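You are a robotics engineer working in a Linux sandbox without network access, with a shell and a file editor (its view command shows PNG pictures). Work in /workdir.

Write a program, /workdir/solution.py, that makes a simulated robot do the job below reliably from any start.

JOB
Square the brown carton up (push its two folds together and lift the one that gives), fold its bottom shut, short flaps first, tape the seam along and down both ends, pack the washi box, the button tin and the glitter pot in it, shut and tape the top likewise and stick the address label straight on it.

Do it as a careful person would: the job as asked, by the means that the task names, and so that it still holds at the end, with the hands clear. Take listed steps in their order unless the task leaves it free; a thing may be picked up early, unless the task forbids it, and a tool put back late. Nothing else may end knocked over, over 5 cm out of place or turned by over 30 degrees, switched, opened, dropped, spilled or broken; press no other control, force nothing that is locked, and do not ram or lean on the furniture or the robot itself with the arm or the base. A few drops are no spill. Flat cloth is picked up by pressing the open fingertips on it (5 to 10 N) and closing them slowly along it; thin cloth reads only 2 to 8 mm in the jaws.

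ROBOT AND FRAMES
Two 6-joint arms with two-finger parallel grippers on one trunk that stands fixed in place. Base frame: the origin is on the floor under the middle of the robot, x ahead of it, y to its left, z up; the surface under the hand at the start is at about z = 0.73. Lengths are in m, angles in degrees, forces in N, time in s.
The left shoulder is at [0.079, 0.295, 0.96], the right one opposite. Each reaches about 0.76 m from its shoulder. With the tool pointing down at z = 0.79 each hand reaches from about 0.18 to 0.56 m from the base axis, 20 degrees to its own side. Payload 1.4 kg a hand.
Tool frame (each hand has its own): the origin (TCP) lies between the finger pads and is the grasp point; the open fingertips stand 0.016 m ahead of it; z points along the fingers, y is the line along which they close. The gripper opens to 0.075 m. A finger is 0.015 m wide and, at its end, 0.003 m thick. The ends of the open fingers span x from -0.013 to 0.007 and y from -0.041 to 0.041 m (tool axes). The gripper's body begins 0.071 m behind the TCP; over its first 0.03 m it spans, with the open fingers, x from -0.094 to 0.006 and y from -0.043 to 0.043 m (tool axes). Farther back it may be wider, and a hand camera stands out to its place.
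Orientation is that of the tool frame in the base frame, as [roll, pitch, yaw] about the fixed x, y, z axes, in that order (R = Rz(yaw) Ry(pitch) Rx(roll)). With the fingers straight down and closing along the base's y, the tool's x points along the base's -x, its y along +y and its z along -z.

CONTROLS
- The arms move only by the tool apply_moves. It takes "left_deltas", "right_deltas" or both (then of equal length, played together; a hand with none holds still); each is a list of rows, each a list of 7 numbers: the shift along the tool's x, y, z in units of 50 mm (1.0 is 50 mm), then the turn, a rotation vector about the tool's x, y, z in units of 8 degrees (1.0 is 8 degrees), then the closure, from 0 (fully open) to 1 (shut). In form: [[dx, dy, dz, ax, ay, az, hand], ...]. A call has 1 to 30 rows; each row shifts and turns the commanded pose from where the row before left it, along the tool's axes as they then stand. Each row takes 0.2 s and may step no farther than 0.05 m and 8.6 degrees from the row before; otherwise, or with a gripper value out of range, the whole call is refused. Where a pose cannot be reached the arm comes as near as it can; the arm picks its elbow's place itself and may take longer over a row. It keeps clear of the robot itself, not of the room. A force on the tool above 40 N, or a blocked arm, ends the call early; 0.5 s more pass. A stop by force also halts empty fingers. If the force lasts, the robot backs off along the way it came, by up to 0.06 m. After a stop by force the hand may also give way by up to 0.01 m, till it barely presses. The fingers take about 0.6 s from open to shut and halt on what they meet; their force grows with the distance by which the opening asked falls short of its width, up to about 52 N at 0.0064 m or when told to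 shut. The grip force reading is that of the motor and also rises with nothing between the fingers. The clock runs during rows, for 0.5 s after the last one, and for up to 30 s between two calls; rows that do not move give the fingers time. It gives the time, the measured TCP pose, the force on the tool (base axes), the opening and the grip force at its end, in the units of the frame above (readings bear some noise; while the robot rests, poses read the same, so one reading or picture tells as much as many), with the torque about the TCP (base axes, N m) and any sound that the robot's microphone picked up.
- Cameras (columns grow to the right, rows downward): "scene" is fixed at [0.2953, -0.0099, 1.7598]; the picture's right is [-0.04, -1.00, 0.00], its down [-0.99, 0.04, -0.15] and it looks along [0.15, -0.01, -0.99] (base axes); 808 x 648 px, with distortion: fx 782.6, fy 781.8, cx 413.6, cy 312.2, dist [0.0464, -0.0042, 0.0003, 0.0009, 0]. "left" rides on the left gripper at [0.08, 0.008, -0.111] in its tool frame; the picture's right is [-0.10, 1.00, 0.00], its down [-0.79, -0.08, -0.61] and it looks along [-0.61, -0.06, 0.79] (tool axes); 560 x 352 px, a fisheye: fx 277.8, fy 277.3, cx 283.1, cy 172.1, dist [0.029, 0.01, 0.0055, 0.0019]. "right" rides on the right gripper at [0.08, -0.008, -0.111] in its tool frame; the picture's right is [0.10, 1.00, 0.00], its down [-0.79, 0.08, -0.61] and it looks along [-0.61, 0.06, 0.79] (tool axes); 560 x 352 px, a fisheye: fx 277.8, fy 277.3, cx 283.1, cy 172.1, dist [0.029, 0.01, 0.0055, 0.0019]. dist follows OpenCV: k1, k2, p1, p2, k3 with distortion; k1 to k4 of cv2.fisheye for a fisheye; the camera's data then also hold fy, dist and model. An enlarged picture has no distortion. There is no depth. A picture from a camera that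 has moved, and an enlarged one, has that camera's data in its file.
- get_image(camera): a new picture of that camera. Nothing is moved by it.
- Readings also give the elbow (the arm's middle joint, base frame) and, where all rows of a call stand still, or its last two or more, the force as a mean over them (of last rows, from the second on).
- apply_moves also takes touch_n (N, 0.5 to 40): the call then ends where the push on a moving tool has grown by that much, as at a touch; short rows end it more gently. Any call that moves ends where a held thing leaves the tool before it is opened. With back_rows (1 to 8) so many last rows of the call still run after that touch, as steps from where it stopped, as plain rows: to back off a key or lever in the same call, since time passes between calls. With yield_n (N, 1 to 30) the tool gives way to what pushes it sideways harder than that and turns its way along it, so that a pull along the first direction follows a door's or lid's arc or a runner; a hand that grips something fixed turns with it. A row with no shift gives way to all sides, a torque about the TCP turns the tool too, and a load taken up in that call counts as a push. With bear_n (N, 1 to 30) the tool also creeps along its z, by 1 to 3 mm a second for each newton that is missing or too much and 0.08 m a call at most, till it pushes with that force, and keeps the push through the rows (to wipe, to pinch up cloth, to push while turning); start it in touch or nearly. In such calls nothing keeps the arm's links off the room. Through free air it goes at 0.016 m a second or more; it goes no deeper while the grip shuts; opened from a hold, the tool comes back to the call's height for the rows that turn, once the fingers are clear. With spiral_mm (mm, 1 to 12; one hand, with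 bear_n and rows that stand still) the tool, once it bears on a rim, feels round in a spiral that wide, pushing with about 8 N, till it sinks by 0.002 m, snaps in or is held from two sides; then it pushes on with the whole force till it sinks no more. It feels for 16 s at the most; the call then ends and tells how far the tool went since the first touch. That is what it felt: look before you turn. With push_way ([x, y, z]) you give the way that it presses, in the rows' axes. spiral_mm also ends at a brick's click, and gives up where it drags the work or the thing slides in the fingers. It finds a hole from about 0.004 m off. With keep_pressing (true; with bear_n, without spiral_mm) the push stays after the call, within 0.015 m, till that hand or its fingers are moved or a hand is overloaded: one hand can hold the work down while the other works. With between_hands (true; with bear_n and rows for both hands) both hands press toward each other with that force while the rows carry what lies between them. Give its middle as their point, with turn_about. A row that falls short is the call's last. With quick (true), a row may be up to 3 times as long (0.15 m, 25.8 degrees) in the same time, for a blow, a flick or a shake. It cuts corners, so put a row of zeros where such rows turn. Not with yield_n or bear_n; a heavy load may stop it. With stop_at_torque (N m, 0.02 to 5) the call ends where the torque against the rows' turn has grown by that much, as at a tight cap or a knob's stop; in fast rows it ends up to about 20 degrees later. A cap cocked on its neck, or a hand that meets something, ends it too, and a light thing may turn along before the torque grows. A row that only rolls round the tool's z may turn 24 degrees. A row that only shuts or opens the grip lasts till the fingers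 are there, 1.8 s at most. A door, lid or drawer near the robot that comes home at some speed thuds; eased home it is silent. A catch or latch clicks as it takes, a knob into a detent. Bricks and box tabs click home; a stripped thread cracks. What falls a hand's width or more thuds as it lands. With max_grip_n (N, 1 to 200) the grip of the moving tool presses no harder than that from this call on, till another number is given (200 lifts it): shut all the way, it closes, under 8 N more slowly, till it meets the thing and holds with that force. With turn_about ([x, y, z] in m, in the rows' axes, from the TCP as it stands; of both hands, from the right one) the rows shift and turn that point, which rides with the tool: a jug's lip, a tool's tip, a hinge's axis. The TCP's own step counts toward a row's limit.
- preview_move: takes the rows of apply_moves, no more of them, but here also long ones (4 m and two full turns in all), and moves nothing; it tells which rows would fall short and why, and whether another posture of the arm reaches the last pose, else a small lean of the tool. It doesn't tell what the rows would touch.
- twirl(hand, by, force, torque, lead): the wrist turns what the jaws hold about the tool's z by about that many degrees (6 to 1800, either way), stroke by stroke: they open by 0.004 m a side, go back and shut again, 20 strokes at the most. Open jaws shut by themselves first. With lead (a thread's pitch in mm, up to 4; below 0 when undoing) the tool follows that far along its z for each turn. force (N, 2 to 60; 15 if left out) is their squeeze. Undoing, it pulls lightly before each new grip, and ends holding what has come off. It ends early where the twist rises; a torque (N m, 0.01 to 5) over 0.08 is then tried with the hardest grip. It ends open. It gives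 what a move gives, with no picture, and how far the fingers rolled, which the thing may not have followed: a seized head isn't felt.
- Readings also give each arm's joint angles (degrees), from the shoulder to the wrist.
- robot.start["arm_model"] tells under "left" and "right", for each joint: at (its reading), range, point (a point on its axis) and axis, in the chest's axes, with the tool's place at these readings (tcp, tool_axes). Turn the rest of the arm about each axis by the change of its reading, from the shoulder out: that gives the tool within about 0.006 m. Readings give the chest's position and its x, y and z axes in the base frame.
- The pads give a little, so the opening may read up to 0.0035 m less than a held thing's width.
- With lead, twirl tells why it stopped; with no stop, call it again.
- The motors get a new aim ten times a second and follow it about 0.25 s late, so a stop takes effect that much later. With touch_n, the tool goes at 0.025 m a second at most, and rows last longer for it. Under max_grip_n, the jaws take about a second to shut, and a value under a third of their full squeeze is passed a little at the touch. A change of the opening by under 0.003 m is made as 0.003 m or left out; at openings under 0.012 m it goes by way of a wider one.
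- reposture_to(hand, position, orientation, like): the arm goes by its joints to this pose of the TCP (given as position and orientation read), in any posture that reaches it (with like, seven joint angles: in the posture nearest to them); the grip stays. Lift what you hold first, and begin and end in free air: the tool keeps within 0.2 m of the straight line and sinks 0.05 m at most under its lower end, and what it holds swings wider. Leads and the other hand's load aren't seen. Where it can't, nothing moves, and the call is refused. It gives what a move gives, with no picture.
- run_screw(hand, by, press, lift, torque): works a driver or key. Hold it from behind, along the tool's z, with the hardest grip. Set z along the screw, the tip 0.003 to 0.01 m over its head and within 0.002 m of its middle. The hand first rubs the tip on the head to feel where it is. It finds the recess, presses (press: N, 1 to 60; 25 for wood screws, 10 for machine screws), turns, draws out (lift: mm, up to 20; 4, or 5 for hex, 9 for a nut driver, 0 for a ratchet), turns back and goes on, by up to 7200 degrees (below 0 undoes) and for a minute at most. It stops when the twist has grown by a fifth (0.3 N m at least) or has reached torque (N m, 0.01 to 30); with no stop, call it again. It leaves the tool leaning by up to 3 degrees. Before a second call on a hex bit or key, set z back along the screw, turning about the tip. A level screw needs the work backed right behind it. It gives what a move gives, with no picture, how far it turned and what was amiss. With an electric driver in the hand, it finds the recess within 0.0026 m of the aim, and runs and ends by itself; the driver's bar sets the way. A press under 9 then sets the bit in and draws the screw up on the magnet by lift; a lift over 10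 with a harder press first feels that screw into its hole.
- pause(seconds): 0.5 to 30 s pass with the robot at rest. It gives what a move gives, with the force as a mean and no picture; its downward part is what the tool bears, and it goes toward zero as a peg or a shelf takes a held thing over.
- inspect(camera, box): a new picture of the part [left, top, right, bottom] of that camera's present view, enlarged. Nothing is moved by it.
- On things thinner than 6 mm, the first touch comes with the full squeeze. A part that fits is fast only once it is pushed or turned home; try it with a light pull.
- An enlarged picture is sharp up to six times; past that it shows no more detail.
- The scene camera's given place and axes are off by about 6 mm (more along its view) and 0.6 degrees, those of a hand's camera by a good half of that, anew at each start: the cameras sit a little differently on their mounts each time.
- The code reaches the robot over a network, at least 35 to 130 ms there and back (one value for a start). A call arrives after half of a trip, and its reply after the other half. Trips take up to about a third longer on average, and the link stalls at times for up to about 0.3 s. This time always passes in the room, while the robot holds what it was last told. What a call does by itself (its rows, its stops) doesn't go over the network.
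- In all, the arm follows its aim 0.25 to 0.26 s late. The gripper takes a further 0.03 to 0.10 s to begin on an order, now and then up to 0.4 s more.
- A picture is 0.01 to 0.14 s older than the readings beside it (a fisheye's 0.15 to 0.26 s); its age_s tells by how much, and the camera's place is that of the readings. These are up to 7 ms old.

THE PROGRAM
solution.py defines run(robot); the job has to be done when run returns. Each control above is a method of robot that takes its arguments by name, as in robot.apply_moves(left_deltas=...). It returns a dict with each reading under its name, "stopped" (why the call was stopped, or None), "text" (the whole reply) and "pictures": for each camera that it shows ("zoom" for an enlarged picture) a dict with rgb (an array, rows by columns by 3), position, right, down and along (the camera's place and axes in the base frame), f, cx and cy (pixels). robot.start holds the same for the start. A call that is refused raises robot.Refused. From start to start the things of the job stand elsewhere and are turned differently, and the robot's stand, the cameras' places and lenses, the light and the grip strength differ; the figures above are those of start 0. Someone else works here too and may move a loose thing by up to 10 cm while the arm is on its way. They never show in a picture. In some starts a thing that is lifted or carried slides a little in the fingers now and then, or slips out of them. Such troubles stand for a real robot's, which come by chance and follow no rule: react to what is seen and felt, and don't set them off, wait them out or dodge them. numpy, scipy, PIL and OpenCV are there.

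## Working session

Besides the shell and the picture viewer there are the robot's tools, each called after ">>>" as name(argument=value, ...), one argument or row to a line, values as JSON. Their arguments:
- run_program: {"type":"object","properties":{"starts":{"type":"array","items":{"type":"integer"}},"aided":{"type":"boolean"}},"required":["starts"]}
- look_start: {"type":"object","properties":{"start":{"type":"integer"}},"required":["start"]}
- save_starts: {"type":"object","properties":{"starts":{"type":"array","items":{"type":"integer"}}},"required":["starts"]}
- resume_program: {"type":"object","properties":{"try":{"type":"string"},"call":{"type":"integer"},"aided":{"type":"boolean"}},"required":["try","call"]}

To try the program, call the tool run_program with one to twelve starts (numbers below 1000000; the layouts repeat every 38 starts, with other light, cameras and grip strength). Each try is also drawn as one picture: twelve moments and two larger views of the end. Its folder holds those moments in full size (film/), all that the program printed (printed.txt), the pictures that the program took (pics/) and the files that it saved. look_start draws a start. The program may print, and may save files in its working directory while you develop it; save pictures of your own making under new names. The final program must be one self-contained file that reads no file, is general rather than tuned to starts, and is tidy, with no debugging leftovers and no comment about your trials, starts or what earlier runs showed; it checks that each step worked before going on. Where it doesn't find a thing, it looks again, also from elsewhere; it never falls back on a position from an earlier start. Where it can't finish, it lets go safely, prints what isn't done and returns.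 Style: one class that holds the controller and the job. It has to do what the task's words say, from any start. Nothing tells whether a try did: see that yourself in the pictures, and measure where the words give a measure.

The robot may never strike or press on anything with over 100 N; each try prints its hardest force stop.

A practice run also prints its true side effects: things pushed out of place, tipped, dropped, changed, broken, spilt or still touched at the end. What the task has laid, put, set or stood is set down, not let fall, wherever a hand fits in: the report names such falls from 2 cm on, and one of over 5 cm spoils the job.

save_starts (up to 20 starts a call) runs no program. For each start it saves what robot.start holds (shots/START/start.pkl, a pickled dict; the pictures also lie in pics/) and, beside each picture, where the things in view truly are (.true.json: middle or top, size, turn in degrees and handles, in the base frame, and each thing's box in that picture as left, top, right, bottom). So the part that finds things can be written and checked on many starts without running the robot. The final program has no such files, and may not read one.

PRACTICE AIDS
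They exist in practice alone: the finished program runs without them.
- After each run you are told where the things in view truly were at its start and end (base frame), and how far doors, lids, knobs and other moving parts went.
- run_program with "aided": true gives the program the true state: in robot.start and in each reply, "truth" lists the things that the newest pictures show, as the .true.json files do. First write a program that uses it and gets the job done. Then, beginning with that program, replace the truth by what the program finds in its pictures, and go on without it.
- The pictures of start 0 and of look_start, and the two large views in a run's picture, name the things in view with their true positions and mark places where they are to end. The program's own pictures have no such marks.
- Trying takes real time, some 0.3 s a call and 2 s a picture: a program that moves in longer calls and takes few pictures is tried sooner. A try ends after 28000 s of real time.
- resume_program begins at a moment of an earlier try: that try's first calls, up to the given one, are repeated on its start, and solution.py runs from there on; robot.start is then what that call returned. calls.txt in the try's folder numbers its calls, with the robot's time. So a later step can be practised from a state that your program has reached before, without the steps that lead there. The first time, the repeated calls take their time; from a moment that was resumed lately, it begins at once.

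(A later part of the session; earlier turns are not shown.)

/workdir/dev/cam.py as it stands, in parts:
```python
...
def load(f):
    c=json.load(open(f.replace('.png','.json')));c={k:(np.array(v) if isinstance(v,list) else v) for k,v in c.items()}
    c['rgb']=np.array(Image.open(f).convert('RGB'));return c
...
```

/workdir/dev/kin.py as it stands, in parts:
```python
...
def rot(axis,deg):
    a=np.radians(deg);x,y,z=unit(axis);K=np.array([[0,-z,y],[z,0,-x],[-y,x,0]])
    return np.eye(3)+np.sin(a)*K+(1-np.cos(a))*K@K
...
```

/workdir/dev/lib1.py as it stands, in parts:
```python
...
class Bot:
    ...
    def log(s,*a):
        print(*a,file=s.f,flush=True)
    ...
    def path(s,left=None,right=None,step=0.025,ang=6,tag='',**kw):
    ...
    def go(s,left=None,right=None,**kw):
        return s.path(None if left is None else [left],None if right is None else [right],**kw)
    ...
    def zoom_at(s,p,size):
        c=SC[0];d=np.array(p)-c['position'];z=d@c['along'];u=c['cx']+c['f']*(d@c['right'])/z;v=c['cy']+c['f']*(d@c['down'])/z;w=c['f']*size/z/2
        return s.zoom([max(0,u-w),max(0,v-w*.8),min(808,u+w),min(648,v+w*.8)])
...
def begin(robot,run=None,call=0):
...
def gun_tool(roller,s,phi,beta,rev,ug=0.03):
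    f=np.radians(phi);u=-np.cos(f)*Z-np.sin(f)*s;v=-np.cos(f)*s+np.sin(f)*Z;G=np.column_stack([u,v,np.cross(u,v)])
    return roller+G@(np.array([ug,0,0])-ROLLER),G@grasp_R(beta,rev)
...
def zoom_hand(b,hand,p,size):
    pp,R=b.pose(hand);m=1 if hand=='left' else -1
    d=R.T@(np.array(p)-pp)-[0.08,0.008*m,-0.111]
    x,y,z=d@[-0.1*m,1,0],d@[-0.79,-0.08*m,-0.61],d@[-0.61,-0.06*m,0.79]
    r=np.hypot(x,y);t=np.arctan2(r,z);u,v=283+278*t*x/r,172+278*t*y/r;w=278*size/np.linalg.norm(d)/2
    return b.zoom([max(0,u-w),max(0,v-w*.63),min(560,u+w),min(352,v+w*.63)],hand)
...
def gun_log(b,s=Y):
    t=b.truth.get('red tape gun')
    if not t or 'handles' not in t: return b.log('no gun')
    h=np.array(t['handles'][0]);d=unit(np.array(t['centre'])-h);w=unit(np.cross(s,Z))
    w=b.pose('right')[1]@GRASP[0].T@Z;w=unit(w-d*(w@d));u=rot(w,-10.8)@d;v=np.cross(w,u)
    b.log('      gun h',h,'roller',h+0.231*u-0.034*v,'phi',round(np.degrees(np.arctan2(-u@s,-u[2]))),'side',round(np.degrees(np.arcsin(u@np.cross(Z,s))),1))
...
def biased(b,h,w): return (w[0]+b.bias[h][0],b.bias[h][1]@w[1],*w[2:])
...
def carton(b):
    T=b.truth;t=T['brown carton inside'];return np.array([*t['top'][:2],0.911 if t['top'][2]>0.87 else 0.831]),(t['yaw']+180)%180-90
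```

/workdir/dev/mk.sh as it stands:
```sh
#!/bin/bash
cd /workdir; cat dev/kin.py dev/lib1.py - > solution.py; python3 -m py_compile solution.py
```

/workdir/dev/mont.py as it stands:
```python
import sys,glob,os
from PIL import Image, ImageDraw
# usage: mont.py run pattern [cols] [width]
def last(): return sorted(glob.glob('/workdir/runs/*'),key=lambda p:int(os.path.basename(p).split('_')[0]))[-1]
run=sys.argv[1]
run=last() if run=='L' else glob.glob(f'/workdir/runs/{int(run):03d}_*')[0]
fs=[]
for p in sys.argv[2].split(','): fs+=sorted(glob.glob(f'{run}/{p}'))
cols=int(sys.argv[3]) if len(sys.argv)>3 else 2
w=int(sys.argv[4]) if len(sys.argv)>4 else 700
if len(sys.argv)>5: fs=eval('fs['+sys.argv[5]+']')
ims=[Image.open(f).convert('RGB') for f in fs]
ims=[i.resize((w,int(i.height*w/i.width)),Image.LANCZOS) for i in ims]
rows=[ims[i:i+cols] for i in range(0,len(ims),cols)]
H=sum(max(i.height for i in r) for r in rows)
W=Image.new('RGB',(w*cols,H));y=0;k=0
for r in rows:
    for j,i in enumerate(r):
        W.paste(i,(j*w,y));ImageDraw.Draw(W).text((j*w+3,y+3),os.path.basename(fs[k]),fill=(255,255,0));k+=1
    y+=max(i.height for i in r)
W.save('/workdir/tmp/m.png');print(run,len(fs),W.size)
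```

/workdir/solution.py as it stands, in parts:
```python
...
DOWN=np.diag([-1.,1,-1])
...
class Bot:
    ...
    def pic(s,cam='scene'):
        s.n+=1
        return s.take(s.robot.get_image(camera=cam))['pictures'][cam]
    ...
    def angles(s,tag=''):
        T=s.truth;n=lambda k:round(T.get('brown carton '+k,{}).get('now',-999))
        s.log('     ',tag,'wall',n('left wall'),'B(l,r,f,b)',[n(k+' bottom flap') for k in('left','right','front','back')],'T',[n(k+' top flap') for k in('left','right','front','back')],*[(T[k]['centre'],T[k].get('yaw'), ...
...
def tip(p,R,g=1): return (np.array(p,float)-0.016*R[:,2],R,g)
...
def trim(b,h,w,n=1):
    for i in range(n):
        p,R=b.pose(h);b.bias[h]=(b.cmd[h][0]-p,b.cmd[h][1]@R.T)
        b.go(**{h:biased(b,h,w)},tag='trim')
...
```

>>> resume_program(
  try="032_start22",
  call=127,
  aided=true,
)

```text
start 22: the program ran to its end; ended at 231 s after 21 calls; force stops 0; side effects: swap gun is still touched; picture: runs/035_start22/film.png
truly, at the start (base frame, m): brown carton middle [0.484, -0.094, 0.732], turned -91.0 degrees; washi box middle [0.57, 0.227, 0.75], turned -108.0 degrees; brown carton inside top [0.442, -0.094, 0.813], turned -91.0 degrees; button tin middle [0.664, 0.248, 0.752], turned -95.0 degrees; glitter pot middle [0.641, 0.162, 0.761], turned -105.0 degrees; address label middle [0.765, 0.175, 0.811], turned -105.0 degrees; brown carton left bottom flap middle [0.4, -0.063, 0.738], turned to 0.0 degrees (shut 90.0, open 0.0); brown carton front bottom flap middle [0.395, -0.093, 0.732], turned to 0.0 degrees (shut 90.0, open 0.0); brown carton back bottom flap middle [0.393, -0.253, 0.741], turned to 0.0 degrees (shut 90.0, open 0.0); brown carton left wall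 middle [0.485, -0.064, 0.738], turned to 2.0 degrees (shut 90.0, open 0.0); brown carton back wall middle [0.482, -0.254, 0.741], turned to 178.0 degrees (shut 90.0, open 0.0); brown carton left top flap middle [0.57, -0.065, 0.738], turned to 0.0 degrees (shut 90.0, open 0.0); brown carton front top flap middle [0.573, -0.095, 0.732], turned to 0.0 degrees (shut 90.0, open 0.0); brown carton back top flap middle [0.571, -0.255, 0.741], turned to 0.0 degrees (shut 90.0, open 0.0)
truly, at the end (base frame, m): brown carton middle [0.394, -0.109, 0.859], turned -95.0 degrees; washi box middle [0.57, 0.227, 0.75], turned -108.0 degrees; button tin middle [0.664, 0.248, 0.752], turned -95.0 degrees; glitter pot middle [0.641, 0.162, 0.761], turned -105.0 degrees; address label middle [0.765, 0.175, 0.811], turned -105.0 degrees; red tape gun middle [0.475, -0.142, 1.065], turned -21.0 degrees; brown carton back bottom flap middle [0.516, -0.121, 0.908], turned to 89.2 degrees (shut 90.0, open 0.0); brown carton front bottom flap middle [0.434, -0.113, 0.907], turned to 89.7 degrees (shut 90.0, open 0.0); brown carton right bottom flap middle [0.47, -0.188, 0.903], turned to 89.7 degrees (shut 90.0, open 0.0); brown carton left bottom flap middle [0.481, -0.046, 0.903], turned to 89.7 degrees (shut 90.0, open 0.0); brown carton back wall middle [0.557, -0.124, 0.859], turned to 90.4 degrees (shut 90.0, open 0.0); brown carton right wall middle [0.466, -0.228, 0.859], turned to 89.6 degrees (shut 90.0, open 0.0); brown carton left wall middle [0.485, -0.005, 0.859], turned to 89.6 degrees (shut 90.0, open 0.0); brown carton back top flap middle [0.556, -0.124, 0.77], turned to 1.4 degrees (shut 90.0, open 0.0); brown carton front top flap middle [0.394, -0.109, 0.77], turned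 to 0.6 degrees (shut 90.0, open 0.0); brown carton left top flap middle [0.485, -0.006, 0.774], turned to 0.5 degrees (shut 90.0, open 0.0)
truly, parts that move: brown carton left bottom flap turns from 90 (shut) to 0 (open) degrees: 0 at the start, 0 to 90 on the way, 89.7 at the end; brown carton front bottom flap turns from 90 (shut) to 0 (open) degrees: 0 at the start, 0 to 90.3 on the way, 89.7 at the end; brown carton back bottom flap turns from 90 (shut) to 0 (open) degrees: 0 at the start, 0 to 90.1 on the way, 89.2 at the end; brown carton left wall turns from 90 (shut) to 0 (open) degrees: 2 at the start, 2 to 90.7 on the way, 89.6 at the end; brown carton back wall turns from 90 (shut) to 0 (open) degrees: 178 at the start, 89.3 to 178 on the way, 90.4 at the end; brown carton left top flap turns from 90 (shut) to 0 (open) degrees: 0 at the start, 0 to 0.5 on the way, 0.5 at the end; brown carton front top flap turns from 90 (shut) to 0 (open) degrees: 0 at the start, -3 to 1.7 on the way, 0.6 at the end; brown carton back top flap turns from 90 (shut) to 0 (open) degrees: 0 at the start, 0 to 1.4 on the way, 1.4 at the end
```

```bash
cd /workdir; dev/lg 70 170 | grep -v 'wall 9'; python3 dev/mont.py L 'pics/*.png' 4 420 1:
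```

```text
runs/035_start22
128 207.8  r  [ 444 -404 1052] e [-14   3 -15] [ 3  5 -1] F [-4  1 -6] o 0.0218 q [-20, -15, 123, 8, 77, -4] 
129 210.0  l  [ 449 -135  930] e [  8 -15  23] [-5 -3 -2] F [ 2 -3  8] o 0.0748 q [44, 37, 80, 11, 71, -14] 
[ 0.474 -0.117  0.911] -5.0
131 211.4  r  [ 441 -344 1032] e [-13   3 -13] [1 5 1] F [ 4 -2 -3] o 0.0218 q [-12, -18, 131, 3, 80, 5] 
132 212.4 trim r  [ 455 -325 1043] e [-14   5 -15] [1 6 2] F [ 2 -1 -2] o 0.0218 q [-6, -18, 132, -3, 86, 7] 
      gun h [ 0.445 -0.331  1.078] roller [ 0.4533 -0.2662  0.8538] phi -8 side -0.7
      c [ 0.474 -0.117  0.911] -5.0
134 214.4  r  [ 457 -277 1044] e [-17 -12 -14] [-4  5 -1] F [-4 -5 -6] o 0.0218 q [8, -17, 131, -4, 103, 8] 
      gun h [ 0.447 -0.28   1.078] roller [ 0.4582 -0.2395  0.8483] phi -2 side -1.7
      c [ 0.474 -0.117  0.911] -5.0
136 216.5  r  [ 462 -278 1102] e [-12 -13 -11] [-4  4 -1] F [ 0 -2 -7] o 0.0218 q [8, -18, 119, 8, 103, 8] 
137 218.8  r  [ 466 -240 1130] e [-10   3  -6] [1 3 2] F [-4 -2 -8] o 0.0218 q [15, -15, 111, 14, 109, 7] 
      gun h [ 0.455 -0.24   1.163] roller [ 0.4709 -0.2092  0.9321] phi 0 side -3.3
      c [ 0.474 -0.116  0.911] -5.0
139 220.7  r  [ 472 -192 1123] e [-8  1  1] [0 2 2] F [-4 -3 -5] o 0.0218 q [24, -11, 110, 10, 118, 9]  heard:rip
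      gun h [ 0.461 -0.191  1.157] roller [ 0.4838 -0.1625  0.9264] phi 1 side -5.2
      c [ 0.474 -0.116  0.911] -5.0
141 222.4  l  [485 -75 955] e [7 0 3] [ 0 -1  2] F [-7  4 -2] o 0.0748 q [33, 52, 42, 57, 50, -50] 
      gun h [ 0.461 -0.191  1.157] roller [ 0.4844 -0.1654  0.9261] phi 2 side -5.3
      c [ 0.474 -0.116  0.911] -5.0
143 223.7  l  [487 -18 950] e [ 4  2 -1] [1 0 1] F [ 8 -3  1] o 0.0748 q [28, 46, 53, 58, 48, -57] 
144 224.9  l  [487 -29 926] e [ 5 -9 17] [-4 -2 -1] F [ 4 -1 10] o 0.0748 q [28, 45, 62, 47, 44, -58] 
145 226.8  r  [ 478 -122 1124] e [-8  2  2] [0 2 2] F [-3 -4 -6] o 0.0218 q [35, -2, 102, 11, 127, 13] 
      gun h [ 0.468 -0.121  1.157] roller [ 0.4906 -0.0924  0.9264] phi 1 side -5.1
      c [ 0.475 -0.116  0.911] -5.0
147 228.3  l  [485  14 982] e [ 1 -1  0] [0 1 1] F [ 3 -1 -1] o 0.0748 q [25, 33, 70, 48, 48, -62] 
148 230.9  l  [430 339 976] e [0 3 1] [1 0 1] F [4 3 1] o 0.0748 q [-20, 16, 92, 71, 45, -110] 
UNREACHABLE  right [0.5032 0.0702 1.1002] [ 56.  61.  14.  50. 161.  -4.] 1.0097351246354784
/workdir/runs/035_start22 7 (1680, 600)
```

View /workdir/tmp/m.png

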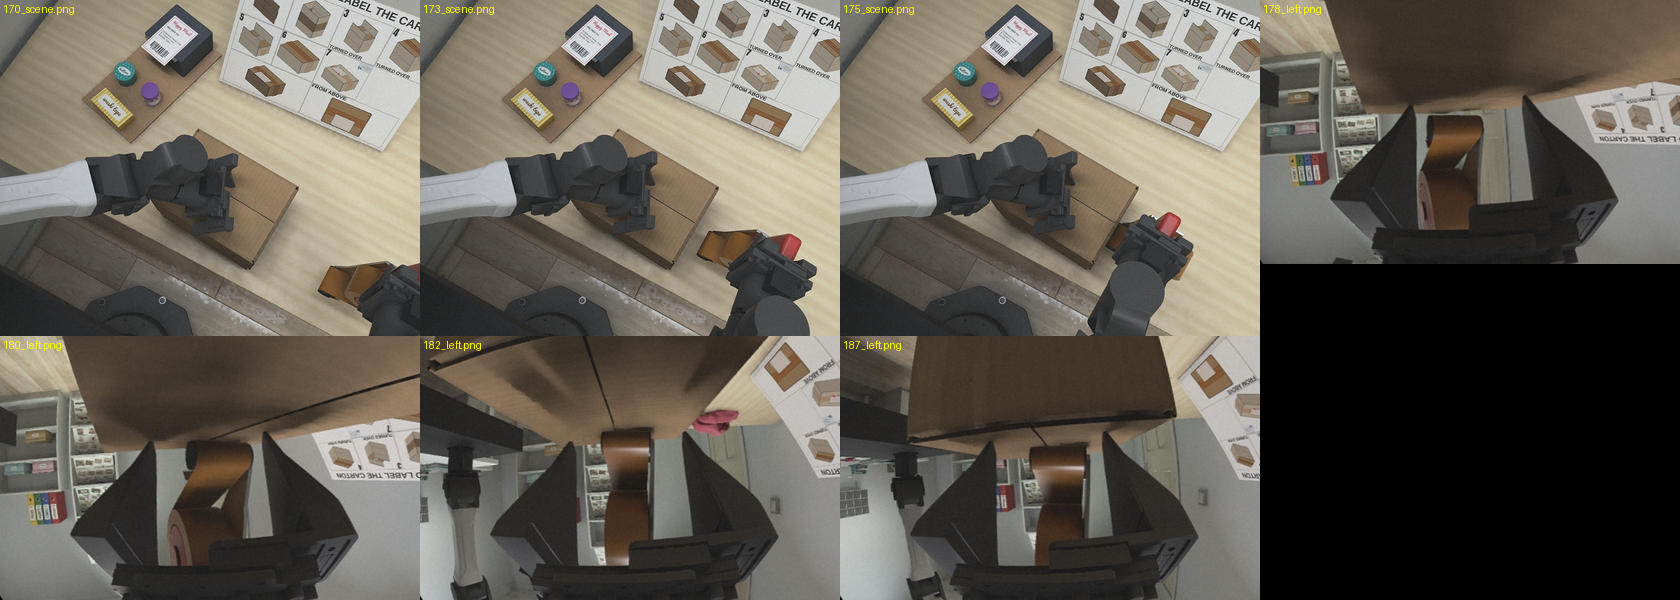

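```bash
cd /workdir; dev/mk.sh <<'E'
def run(robot):
    b=begin(robot,35,148);b.watch=[]
    c=np.array([0.475,-0.116,0.911]);yaw=-5;s=rot(Z,yaw)@Y
    G=lambda a,v,phi,tw=0:biased(b,'right',gun_tool(c+a*s+v*Z-0.01*X,rot(Z,tw)@s,phi,20,1,0.035))
    def see(a=0.04): b.zoom_at(c+a*s,0.4);gun_log(b,s);b.log('      c',*carton(b))
    b.go(right=G(0.10,0.002,40,16),step=0.01);see()
    b.path(right=[G(0.125,0.002,55,16),G(0.12,-0.015,65,16)],step=0.008);see();zoom_hand(b,'left',c+0.12*s,0.25)
    b.path(right=[G(0.115,-0.06,70,16)],step=0.008);see();zoom_hand(b,'left',c+0.12*s,0.25)
    b.path(right=[G(0.10,-0.06,70,16)],step=0.008);see()
    b.path(right=[G(0.11,-0.06,45,16)],step=0.008,ang=3);see();zoom_hand(b,'left',c+0.12*s,0.25)
    b.path(right=[G(0.12,-0.06,20,16)],step=0.008,ang=3);see();zoom_hand(b,'left',c+0.12*s,0.25)
    b.path(right=[G(0.17,-0.04,20,25)],step=0.008,ang=3);see();zoom_hand(b,'left',c+0.12*s,0.25)
E
python3 dev/dry.py
```

```text
dry ok
```

>>> resume_program(
  try="035_start22",
  call=148,
  aided=true,
)

```text
start 22: the program ran to its end; ended at 251 s after 19 calls; force stops 0; side effects: swap gun is still touched; picture: runs/036_start22/film.png
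truly, at the start (base frame, m): brown carton middle [0.484, -0.094, 0.732], turned -91.0 degrees; washi box middle [0.57, 0.227, 0.75], turned -108.0 degrees; brown carton inside top [0.442, -0.094, 0.813], turned -91.0 degrees; button tin middle [0.664, 0.248, 0.752], turned -95.0 degrees; glitter pot middle [0.641, 0.162, 0.761], turned -105.0 degrees; address label middle [0.765, 0.175, 0.811], turned -105.0 degrees; brown carton left bottom flap middle [0.4, -0.063, 0.738], turned to 0.0 degrees (shut 90.0, open 0.0); brown carton front bottom flap middle [0.395, -0.093, 0.732], turned to 0.0 degrees (shut 90.0, open 0.0); brown carton back bottom flap middle [0.393, -0.253, 0.741], turned to 0.0 degrees (shut 90.0, open 0.0); brown carton left wall middle [0.485, -0.064, 0.738], turned to 2.0 degrees (shut 90.0, open 0.0); brown carton back wall middle [0.482, -0.254, 0.741], turned to 178.0 degrees (shut 90.0, open 0.0); brown carton left top flap middle [0.57, -0.065, 0.738], turned to 0.0 degrees (shut 90.0, open 0.0); brown carton front top flap middle [0.573, -0.095, 0.732], turned to 0.0 degrees (shut 90.0, open 0.0); brown carton back top flap middle [0.571, -0.255, 0.741], turned to 0.0 degrees (shut 90.0, open 0.0)
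truly, at the end (base frame, m): brown carton middle [0.391, -0.142, 0.859], turned -94.0 degrees; washi box middle [0.57, 0.227, 0.75], turned -108.0 degrees; brown carton inside top [0.472, -0.147, 0.901], turned -94.0 degrees; button tin middle [0.664, 0.248, 0.752], turned -95.0 degrees; glitter pot middle [0.641, 0.162, 0.761], turned -105.0 degrees; address label middle [0.765, 0.175, 0.811], turned -105.0 degrees; red tape gun middle [0.48, 0.046, 1.029], turned -60.0 degrees; brown carton left bottom flap middle [0.477, -0.077, 0.903], turned to 89.7 degrees (shut 90.0, open 0.0); brown carton left wall middle [0.48, -0.036, 0.859], turned to 89.6 degrees (shut 90.0, open 0.0); brown carton front bottom flap middle [0.431, -0.145, 0.907], turned to 90.0 degrees (shut 90.0, open 0.0); brown carton back bottom flap middle [0.514, -0.151, 0.908], turned to 89.0 degrees (shut 90.0, open 0.0); brown carton left top flap middle [0.48, -0.036, 0.774], turned to 0.5 degrees (shut 90.0, open 0.0); brown carton back wall middle [0.554, -0.153, 0.859], turned to 90.4 degrees (shut 90.0, open 0.0); brown carton right bottom flap middle [0.468, -0.219, 0.903], turned to 89.7 degrees (shut 90.0, open 0.0); brown carton front top flap middle [0.391, -0.142, 0.77], turned to -0.2 degrees (shut 90.0, open 0.0); card mat middle [0.696, 0.193, 0.733], turned -105.0 degrees
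truly, parts that move: brown carton left bottom flap turns from 90 (shut) to 0 (open) degrees: 0 at the start, 0 to 90 on the way, 89.7 at the end; brown carton front bottom flap turns from 90 (shut) to 0 (open) degrees: 0 at the start, 0 to 90.3 on the way, 90 at the end; brown carton back bottom flap turns from 90 (shut) to 0 (open) degrees: 0 at the start, 0 to 90.1 on the way, 89 at the end; brown carton left wall turns from 90 (shut) to 0 (open) degrees: 2 at the start, 2 to 90 on the way, 89.6 at the end; brown carton back wall turns from 90 (shut) to 0 (open) degrees: 178 at the start, 90 to 178 on the way, 90.4 at the end; brown carton left top flap turns from 90 (shut) to 0 (open) degrees: 0 at the start, 0 to 0.5 on the way, 0.5 at the end; brown carton front top flap turns from 90 (shut) to 0 (open) degrees: 0 at the start, -0.2 to 1.7 on the way, -0.2 at the end; brown carton back top flap turns from 90 (shut) to 0 (open) degrees: 0 at the start, 0 to 1.4 on the way, 1.4 at the end
```

```bash
cd /workdir; dev/lg 70 170 | grep -v 'wall 9'; python3 dev/mont.py L 'pics/*zoom.png' 4 420
```

```text
runs/036_start22
149 235.7  r  [ 458   87 1101] e [-10   7   3] [3 1 2] F [-4 -8 -7] o 0.0218 q [60, 32, 68, 12, 148, -19]  heard:snap, rip, rip
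      gun h [0.445 0.108 1.123] roller [ 0.4947 -0.0055  0.9251] phi 37 side -16.5
      c [ 0.477 -0.116  0.911] -5.0
151 239.5  r  [ 448  168 1028] e [-9  7  5] [3 1 3] F [-4 -9 -4] o 0.0218 q [66, 60, 46, -1, 162, -49] 
      gun h [0.435 0.199 1.037] roller [0.4995 0.013  0.9115] phi 64 side -21.0
      c [ 0.476 -0.118  0.911] -5.0
154 242.1  r  [445 172 971] e [-10   7   8] [4 0 2] F [ 1  1 -2] o 0.0218 q [67, 66, 52, -19, 164, -59] 
      gun h [0.434 0.202 0.977] roller [0.4964 0.0059 0.8667] phi 69 side -20.3
      c [ 0.475 -0.128  0.911] -5.0
157 243.2  r  [442 156 964] e [-11   6   0] [3 1 1] F [ 4  9 -6] o 0.0218 q [67, 62, 60, -23, 164, -59] 
      gun h [0.43  0.189 0.967] roller [ 0.4918 -0.0098  0.8612] phi 70 side -20.2
      c [ 0.473 -0.143  0.911] -4.0
159 246.1  r  [ 455  109 1030] e [-10   5   3] [2 1 1] F [ 4  8 -4] o 0.0218 q [62, 41, 73, -1, 154, -26] 
      gun h [0.442 0.134 1.047] roller [ 0.4942 -0.0023  0.8648] phi 44 side -17.4
      c [ 0.473 -0.146  0.911] -4.0
162 248.8  r  [ 472   39 1062] e [-10   4   2] [0 1 1] F [ 3  6 -3] o 0.0218 q [53, 21, 90, 2, 137, -5] 
      gun h [0.458 0.052 1.088] roller [ 0.4922 -0.0004  0.8631] phi 21 side -11.7
      c [ 0.472 -0.147  0.911] -4.0
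165 250.9  r  [ 468   83 1082] e [-12   0   2] [1 2 0] F [-3 -5 -5] o 0.0218 q [55, 24, 81, 6, 131, -8]  heard:snap
      gun h [0.456 0.092 1.109] roller [0.4927 0.0441 0.8835] phi 19 side -13.3
      c [ 0.472 -0.147  0.911] -4.0
/workdir/runs/036_start22 12 (1680, 1260)
```

View /workdir/tmp/m.png

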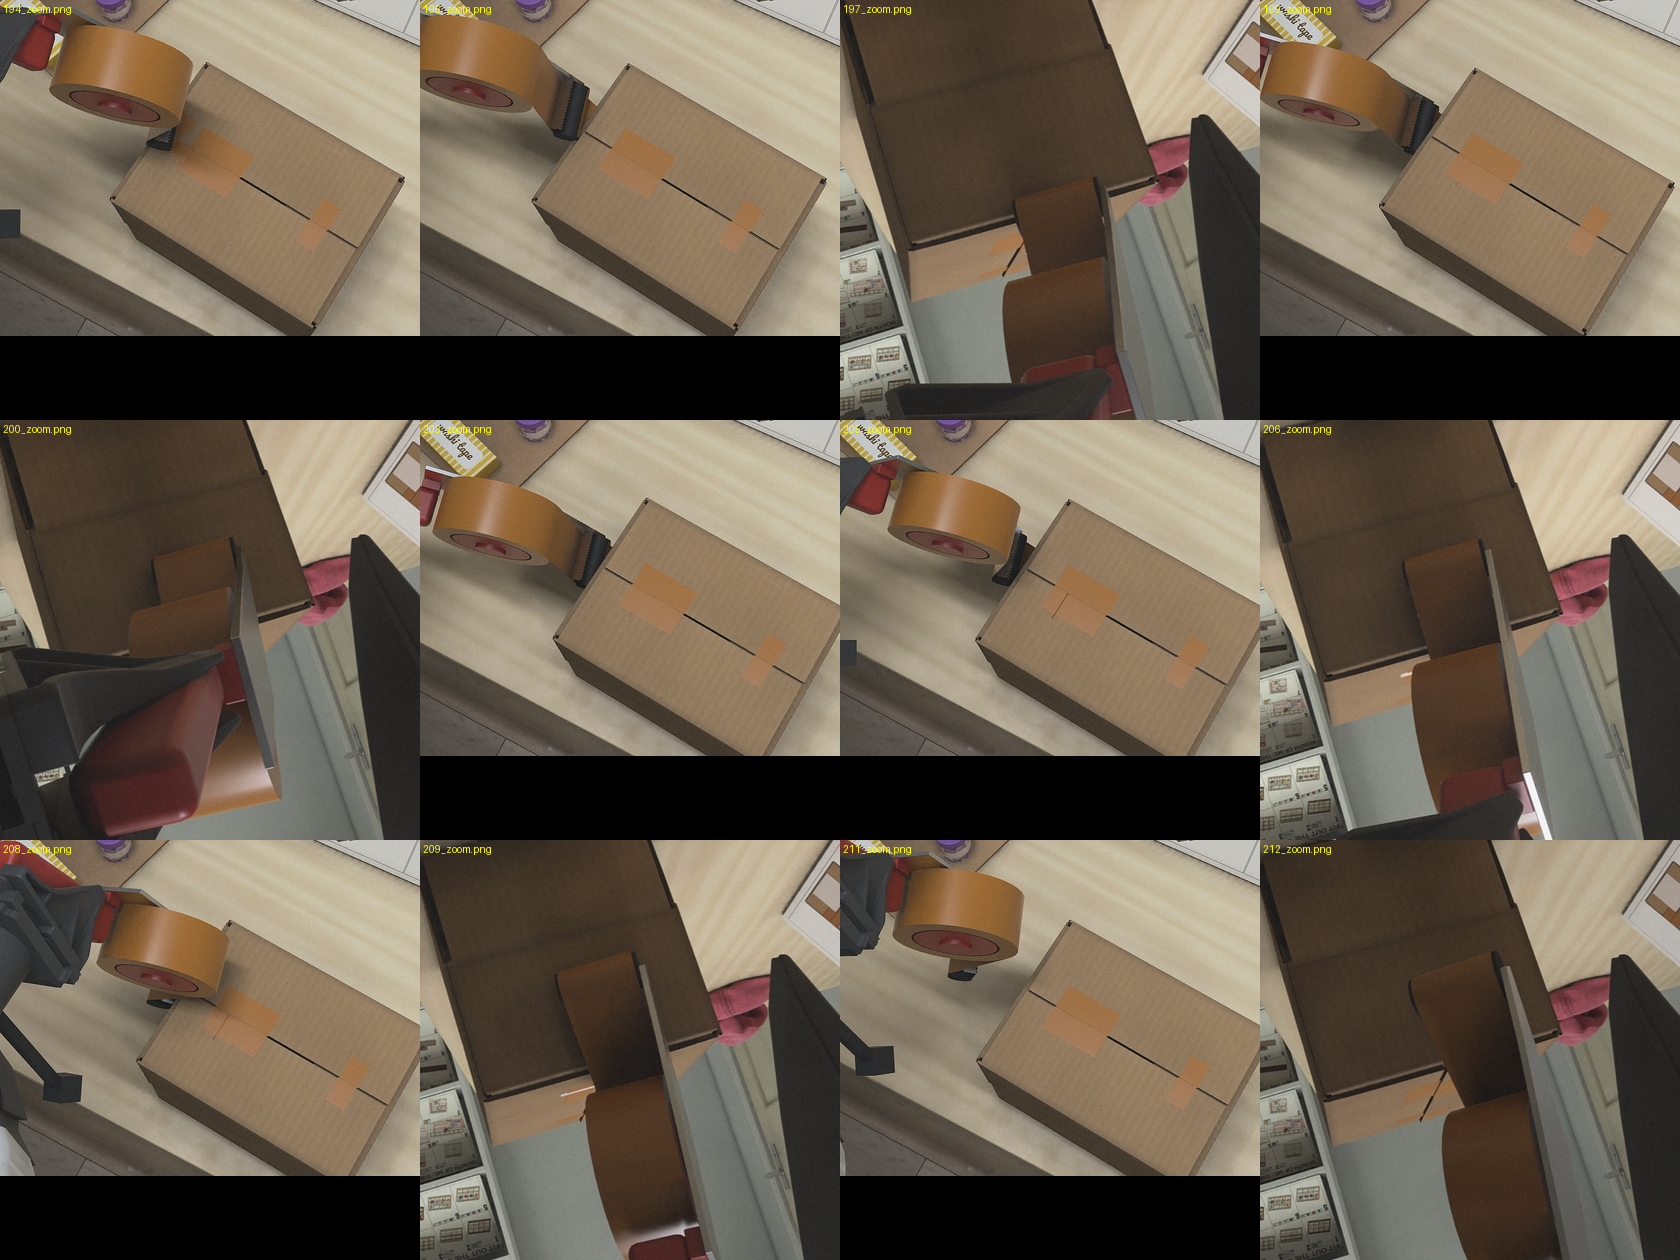

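```bash
cd /workdir
dev/mk.sh <<'E'
def run(robot):
    b=begin(robot,36,167);b.watch=[]
    c=np.array([0.472,-0.147,0.911]);yaw=-4;s=rot(Z,yaw)@Y
    G=lambda a,v,phi,x=-0.05,tw=0:biased(b,'right',gun_tool(c+a*s+v*Z+(x-0.012)*X,rot(Z,tw)@s,phi,20,1,0.035))
    def see(a=0.0): b.zoom_at(c+a*s,0.36);gun_log(b,s);b.log('      c',*carton(b))
    b.path(right=[G(0.16,0.05,20,0,20),G(-0.09,0.05,5)])
    b.go(right=G(-0.09,-0.012,5),step=0.01);b.go(right=G(-0.06,-0.012,5),step=0.01)
    b.path(right=[G(-0.06,0.025,5),G(-0.04,0.025,5),G(-0.04,-0.012,5)],step=0.012);b.go(right=G(-0.01,-0.012,5),step=0.01)
    b.path(right=[G(-0.01,0.025,5),G(0.035,0.025,5),G(0.035,-0.012,5)],step=0.012);b.go(right=G(0.06,-0.012,5),step=0.01)
    for p in(-15,-30,-40,-50): b.go(right=G(0.06,-0.005,p),ang=4)
    see()
    b.go(right=G(0.075,0.03,-50),step=0.01);b.go(right=G(0.09,0.06,-40),step=0.01);b.go(right=G(0.13,0.1,20,-0.03,15));see()
    b.go(right=G(-0.05,0.04,50,0,5));b.go(right=G(-0.05,-0.015,50,0,5),step=0.01);b.go(right=G(-0.015,-0.015,50,0,5),step=0.01)
    b.go(right=G(-0.015,-0.02,75,0,10));b.go(right=G(0.02,-0.02,75,0,10),step=0.01);see()
    b.go(right=G(0.02,0.045,75,0,10),step=0.01);b.go(right=G(0.02,0.075,60,0,10),step=0.01);b.go(right=G(0.02,0.11,60,0,15),step=0.01);see()
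E
python3 dev/dry.py
```

```text
dry ok
```

>>> resume_program(
  try="036_start22",
  call=167,
  aided=true,
)

```text
start 22: the program ran to its end; ended at 292 s after 26 calls; force stops 0; side effects: swap gun is still touched; picture: runs/037_start22/film.png
truly, at the start (base frame, m): brown carton middle [0.484, -0.094, 0.732], turned -91.0 degrees; washi box middle [0.57, 0.227, 0.75], turned -108.0 degrees; brown carton inside top [0.442, -0.094, 0.813], turned -91.0 degrees; button tin middle [0.664, 0.248, 0.752], turned -95.0 degrees; glitter pot middle [0.641, 0.162, 0.761], turned -105.0 degrees; address label middle [0.765, 0.175, 0.811], turned -105.0 degrees; brown carton left bottom flap middle [0.4, -0.063, 0.738], turned to 0.0 degrees (shut 90.0, open 0.0); brown carton front bottom flap middle [0.395, -0.093, 0.732], turned to 0.0 degrees (shut 90.0, open 0.0); brown carton back bottom flap middle [0.393, -0.253, 0.741], turned to 0.0 degrees (shut 90.0, open 0.0); brown carton left wall middle [0.485, -0.064, 0.738], turned to 2.0 degrees (shut 90.0, open 0.0); brown carton back wall middle [0.482, -0.254, 0.741], turned to 178.0 degrees (shut 90.0, open 0.0); brown carton left top flap middle [0.57, -0.065, 0.738], turned to 0.0 degrees (shut 90.0, open 0.0); brown carton front top flap middle [0.573, -0.095, 0.732], turned to 0.0 degrees (shut 90.0, open 0.0); brown carton back top flap middle [0.571, -0.255, 0.741], turned to 0.0 degrees (shut 90.0, open 0.0)
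truly, at the end (base frame, m): brown carton middle [0.389, -0.142, 0.859], turned -94.0 degrees; washi box middle [0.57, 0.227, 0.75], turned -108.0 degrees; brown carton inside top [0.471, -0.147, 0.901], turned -94.0 degrees; button tin middle [0.664, 0.248, 0.752], turned -95.0 degrees; glitter pot middle [0.641, 0.162, 0.761], turned -105.0 degrees; address label middle [0.765, 0.175, 0.811], turned -105.0 degrees; red tape gun middle [0.445, -0.033, 1.145], turned -77.0 degrees; brown carton left bottom flap middle [0.475, -0.077, 0.903], turned to 89.7 degrees (shut 90.0, open 0.0); brown carton front bottom flap middle [0.43, -0.144, 0.907], turned to 90.0 degrees (shut 90.0, open 0.0); brown carton left wall middle [0.478, -0.036, 0.859], turned to 89.6 degrees (shut 90.0, open 0.0); brown carton back bottom flap middle [0.512, -0.151, 0.908], turned to 89.0 degrees (shut 90.0, open 0.0); brown carton right bottom flap middle [0.467, -0.219, 0.903], turned to 89.7 degrees (shut 90.0, open 0.0); brown carton back wall middle [0.553, -0.153, 0.859], turned to 90.4 degrees (shut 90.0, open 0.0); card mat middle [0.696, 0.193, 0.733], turned -105.0 degrees; brown carton left top flap middle [0.478, -0.036, 0.774], turned to 0.5 degrees (shut 90.0, open 0.0); brown carton right wall middle [0.464, -0.259, 0.859], turned to 89.6 degrees (shut 90.0, open 0.0)
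truly, parts that move: brown carton left bottom flap turns from 90 (shut) to 0 (open) degrees: 0 at the start, 0 to 89.7 on the way, 89.7 at the end; brown carton front bottom flap turns from 90 (shut) to 0 (open) degrees: 0 at the start, 0 to 90 on the way, 90 at the end; brown carton back bottom flap turns from 90 (shut) to 0 (open) degrees: 0 at the start, 0 to 89.2 on the way, 89 at the end; brown carton left wall turns from 90 (shut) to 0 (open) degrees: 2 at the start, 2 to 89.6 on the way, 89.6 at the end; brown carton back wall turns from 90 (shut) to 0 (open) degrees: 178 at the start, 90.4 to 178 on the way, 90.4 at the end; brown carton left top flap turns from 90 (shut) to 0 (open) degrees: 0 at the start, 0 to 0.5 on the way, 0.5 at the end; brown carton front top flap turns from 90 (shut) to 0 (open) degrees: 0 at the start, -4.2 to 0.9 on the way, 0.9 at the end; brown carton back top flap turns from 90 (shut) to 0 (open) degrees: 0 at the start, 0 to 4.7 on the way, 0.9 at the end
```

```bash
cd /workdir; dev/lg 70 170 | grep -v 'wall 9'; python3 dev/mont.py L 'pics/*zoom.png' 4 420
```

```text
runs/037_start22
168 255.1  r  [ 410 -260 1168] e [-5 -4 -4] [0 3 0] F [ 2  1 -2] o 0.0218 q [17, -25, 109, 25, 113, 2] 
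169 257.0  r  [ 415 -254 1124] e [ 0  2 14] [ 1 -1  1] F [2 0 5] o 0.0218 q [17, -29, 125, 9, 112, 2] 
170 258.2  r  [ 416 -226 1124] e [-1  0 14] [ 1 -2  1] F [-2 -1 -1] o 0.0218 q [24, -26, 123, 8, 119, 3] 
171 260.8  r  [ 417 -205 1124] e [-2  1 14] [ 2 -1  1] F [ 0 -1  4] o 0.0218 q [28, -24, 121, 9, 123, 6] 
172 262.0  r  [ 418 -176 1124] e [-3  0 14] [ 2 -1  1] F [-3 -2 -1] o 0.0218 q [34, -20, 119, 8, 128, 7] 
173 264.9  r  [ 420 -130 1125] e [-4  1 14] [ 2 -1  1] F [2 1 5] o 0.0218 q [42, -13, 113, 10, 136, 11] 
174 266.1  r  [ 422 -106 1125] e [-3  1 15] [ 2 -1  1] F [-1 -3 -2] o 0.0218 q [45, -9, 110, 11, 139, 13] 
175 267.7  r  [ 417 -177 1109] e [-4 -4  9] [1 0 0] F [2 1 2] o 0.0218 q [28, -24, 125, 5, 118, 24] 
176 269.1  r  [ 414 -220 1080] e [-4 -3  8] [ 2  1 -1] F [2 0 1] o 0.0218 q [13, -31, 138, -4, 98, 34] 
177 270.2  r  [ 413 -242 1055] e [-3  0  8] [2 1 0] F [1 0 2] o 0.0218 q [2, -31, 147, -15, 84, 41] 
178 271.5  r  [ 417 -263 1047] e [ 2 -1 28] [ 1 -4  0] F [-2 -2  7] o 0.0218 q [-7, -28, 155, -33, 73, 49] 
      gun h [ 0.402 -0.291  1.069] roller [ 0.4332 -0.0941  0.9474] phi -50 side -5.1
      c [ 0.478 -0.148  0.911] -4.0
180 273.0  r  [ 410 -246 1049] e [-6  0 -5] [0 3 1] F [ 1 -1 -6] o 0.0218 q [-3, -31, 150, -18, 76, 48] 
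181 275.0  r  [ 410 -211 1104] e [-8  0 -9] [0 4 2] F [-2 -1 -7] o 0.0218 q [10, -31, 133, 2, 91, 40] 
182 277.8  r  [ 437   20 1225] e [-8  6  5] [3 2 2] F [-3 -4 -8] o 0.0218 q [55, 19, 54, 39, 137, -2] 
      gun h [0.425 0.033 1.254] roller [ 0.4443 -0.0118  1.0257] phi 19 side -7.5
      c [ 0.471 -0.147  0.911] -4.0
184 279.8  r  [ 460  -63 1112] e [-7  8 -4] [3 2 3] F [ 2  4 -2] o 0.0218 q [50, 12, 96, 4, 151, -30] 
185 281.5  r  [ 459  -71 1069] e [-8  0  8] [0 1 2] F [-1  0  3] o 0.0218 q [50, 14, 106, -10, 153, -34]  heard:rip
186 282.9  r  [ 462  -36 1070] e [-8  0  9] [0 1 2] F [-4 -5 -2] o 0.0218 q [53, 20, 98, -6, 156, -32] 
187 284.5  r  [444  16 992] e [-9  1  5] [-1  2  1] F [-1 -2 -1] o 0.0218 q [60, 38, 102, -45, 163, -71]  heard:rip
188 285.9  r  [446  52 998] e [-9  2 11] [1 0 1] F [-3 -6 -1] o 0.0218 q [62, 44, 92, -43, 165, -72] 
      gun h [0.44  0.085 1.004] roller [ 0.4687 -0.1312  0.9207] phi 77 side -10.6
      c [ 0.471 -0.147  0.911] -4.0
190 287.9  r  [ 448   53 1056] e [-7  3  4] [3 0 1] F [ 1 -1 -7] o 0.0218 q [61, 38, 87, -32, 165, -70] 
191 290.1  r  [ 451   26 1129] e [-7  4  3] [3 0 1] F [ 0  1 -8] o 0.0218 q [59, 27, 79, 0, 160, -44]  heard:snap
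192 291.5  r  [ 439   23 1164] e [-6  3  2] [3 0 1] F [ 1  0 -7] o 0.0218 q [60, 21, 79, 4, 156, -46] 
      gun h [0.427 0.055 1.176] roller [ 0.4704 -0.1235  1.0318] phi 59 side -14.4
      c [ 0.471 -0.147  0.911] -4.0
/workdir/runs/037_start22 5 (1680, 756)
```

View /workdir/tmp/m.png

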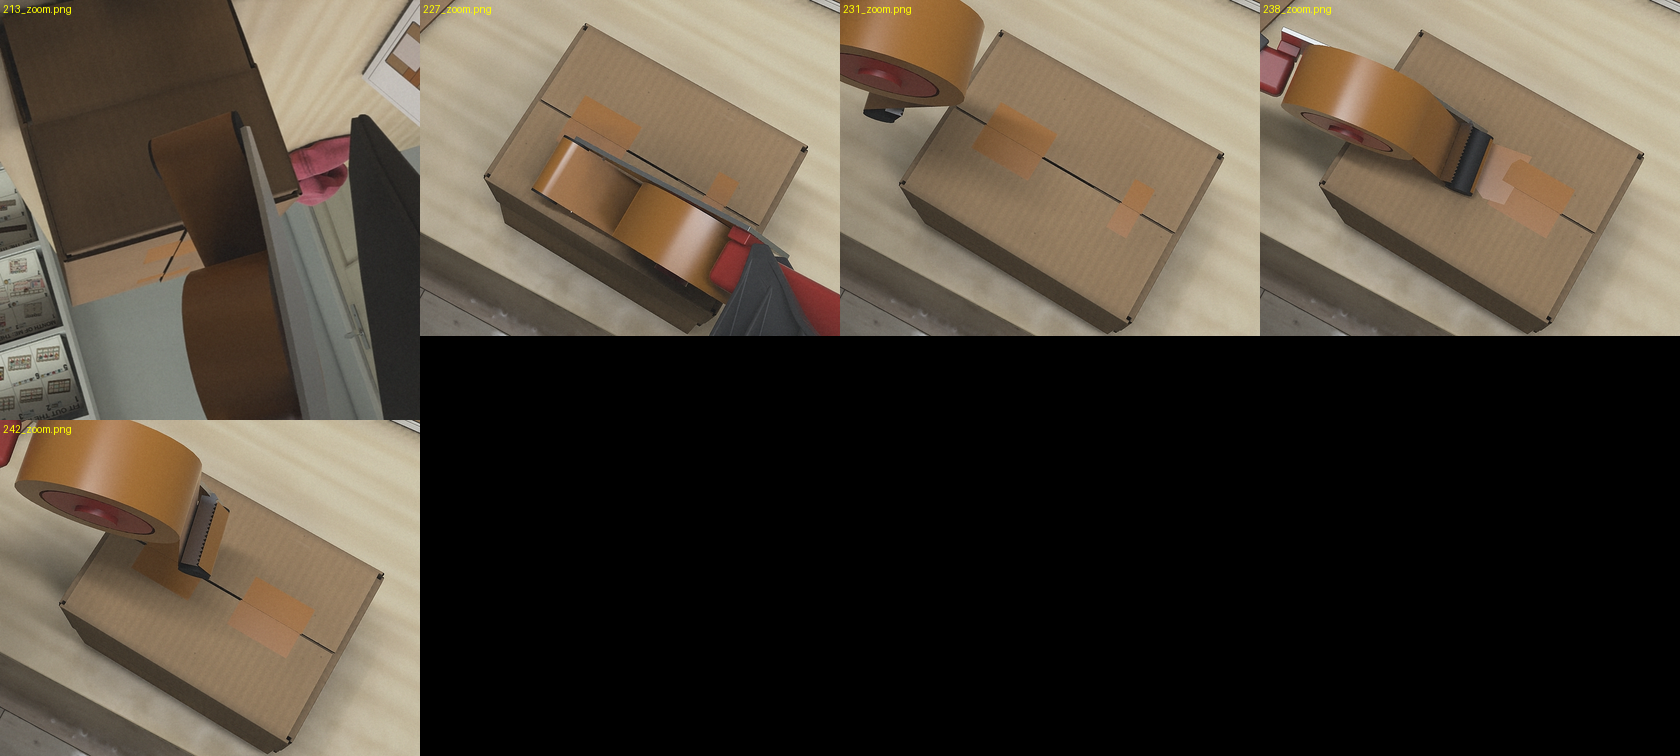

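```bash
cd /workdir; grep 'wall 9' runs/035*/log.txt | cut -c1-70; python3 - <<'E'
import pickle,glob,numpy as np
for r,calls in((32,(131,133)),(33,(145,147,149)),(35,(134,136))):
    st=pickle.load(open(glob.glob(f'/workdir/runs/{r:03d}_*/state.pkl')[0],'rb'))
    for k in calls:
        s=st[k+1] if k+1 in st else st[k];T={t['name']:t for t in s['truth']}
        print(r,k,s['right_contact_force'],s['right_moment'],s['left_contact_force'],[T['brown carton '+n+' bottom flap']['now'] for n in('front','back')])
E
sed -n 1,80p runs/037*/printed.txt | cut -c1-400
```

```text
       wall 90 B(l,r,f,b) [90, 90, 88, 89] T [-999, 0, 2, 0]
       wall 90 B(l,r,f,b) [90, 90, 88, 89] T [-999, 0, 2, 0]
       wall 90 B(l,r,f,b) [90, 90, 87, 89] T [-999, 0, 2, 0]
       wall 90 B(l,r,f,b) [90, 90, 87, 89] T [-999, 0, 2, 0]
       wall 90 B(l,r,f,b) [90, 90, 90, 90] T [-999, 0, 2, 0]
       wall 90 B(l,r,f,b) [90, 90, 90, 89] T [0, 0, 1, 0]
       wall 90 B(l,r,f,b) [90, 90, 90, 90] T [0, 0, 1, 1]
32 131 [-4.4, -2.0, -6.0] [-0.17, 0.07, 0.02] [3.6, -3.0, 9.7] [88.5, 86.4]
32 133 [-1.9, -1.0, -6.1] [-0.01, -0.08, 0.03] [4.3, -2.4, 9.8] [88.5, 86.4]
33 145 [-4.7, -4.8, -6.1] [-0.51, 0.06, 0.11] [2.1, -1.4, 8.7] [89.7, 88.7]
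33 147 [0.4, -3.7, -8.0] [-0.51, -0.1, 0.11] [2.1, -0.4, 8.4] [89.7, 88.7]
33 149 [0.4, 0.6, -3.3] [0.02, 0.03, -0.06] [1.3, -0.7, 8.9] [89.7, 88.6]
35 134 [-3.8, -4.9, -5.8] [-0.53, 0.07, 0.1] [1.7, -1.8, 7.6] [87.4, 88.9]
35 136 [-4.5, -1.7, -8.3] [0.18, -0.11, 0.03] [2.2, -1.3, 7.7] [87.4, 88.9]
```

```bash
cd /workdir
grep -h 'wall' runs/022*/log.txt | cut -c1-120; sed -n '/^def run/,$p' runs/022*/solution.py
dev/mk.sh <<'E'
def run(robot):
    b=begin(robot,None,79);b.watch=['brown carton right wall']
    b.g={'left':1,'right':1}
    w=np.array([0.445,-0.222,0.907]);R=rot(Y,-5)@DOWN
    b.pic();b.angles()
    b.go(right=tip(w+[0,0.02,0.09],R,0.15));trim(b,'right',tip(w+[0,0.02,0.06],R,0.15));b.angles()
    for v in(0.0,-0.03,-0.055): b.go(right=biased(b,'right',tip(w+[0,0.02,v],R,0.15)),step=0.012);b.angles()
    b.go(right=biased(b,'right',tip(w+[0,0.012,-0.055],R,0.45)),max_grip_n=20);b.angles()
    b.go(right=biased(b,'right',tip(w+[0,0.004,-0.055],R,0.8)));b.angles();b.go(right=(None,));b.angles();b.pic()
    b.go(right=biased(b,'right',tip(w+[0,0.02,-0.05],R,0.15)));b.go(right=biased(b,'right',tip(w+[0,0.02,0.08],R,0.15)),step=0.012);b.angles();b.pic()
E
python3 dev/dry.py
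```

```text
       wall 90 B(l,r,f,b) [0, -1, 1, 2] T [0, 0, 1, 1] ([0.51, -0.109, 0.859], None, None)
       wall 89 B(l,r,f,b) [38, 38, 1, 2] T [0, 0, 1, 1] ([0.509, -0.11, 0.859], None, None)
       wall 89 B(l,r,f,b) [16, 16, 1, 2] T [0, 0, 0, 1] ([0.515, -0.111, 0.859], None, None)
       wall 89 B(l,r,f,b) [78, 77, 1, 2] T [0, 0, 0, 1] ([0.515, -0.111, 0.859], None, None)
       wall 89 B(l,r,f,b) [38, 38, 1, 2] T [0, 0, 0, 1] ([0.519, -0.111, 0.859], None, None)
       wall 88 B(l,r,f,b) [106, 104, 1, 2] T [0, 0, 0, 1] ([0.519, -0.111, 0.859], None, None)
       wall 88 B(l,r,f,b) [55, 54, 1, 2] T [0, 0, 0, 1] ([0.523, -0.111, 0.859], None, None)
       wall 88 B(l,r,f,b) [131, 126, 1, 2] T [0, 0, 0, 1] ([0.523, -0.111, 0.859], None, None)
       wall 88 B(l,r,f,b) [68, 65, 1, 2] T [0, 0, 0, 1] ([0.523, -0.111, 0.859], None, None)
def run(robot):
    b=begin(robot);b.watch=['brown carton back wall']
    shift(b,'right',0.02*Z)
    c=np.array([0.42,-0.108,0.907])
    R={'right':rot(X,25)@rot(Y,-15)@DOWN,'left':rot(X,-30)@rot(Y,-15)@DOWN}
    def at(h,a,r=0.06):
        k=np.radians(a);n=Y if h=='right' else -Y
        return tip(c-0.111*n+r*(np.sin(k)*n+np.cos(k)*Z),R[h])
    def arc(A,**kw): b.path(**{h:[at(h,a) for a in A] for h in R},**kw);b.angles()
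    b.swing(**{h:at(h,-25,0.12) for h in R})
    arc([-35])
    for top in(45,85,115,140):
        arc(list(range(-20,top+1,15))+[top],step=0.012)
        if top>100: b.pic()
        arc(range(top,-21,-15),step=0.02)
    b.pic()
UNREACHABLE  right [ 0.4436 -0.202   1.0129] [13. 38. 46. 92. 91. 13.] 0.9613178968065798
```

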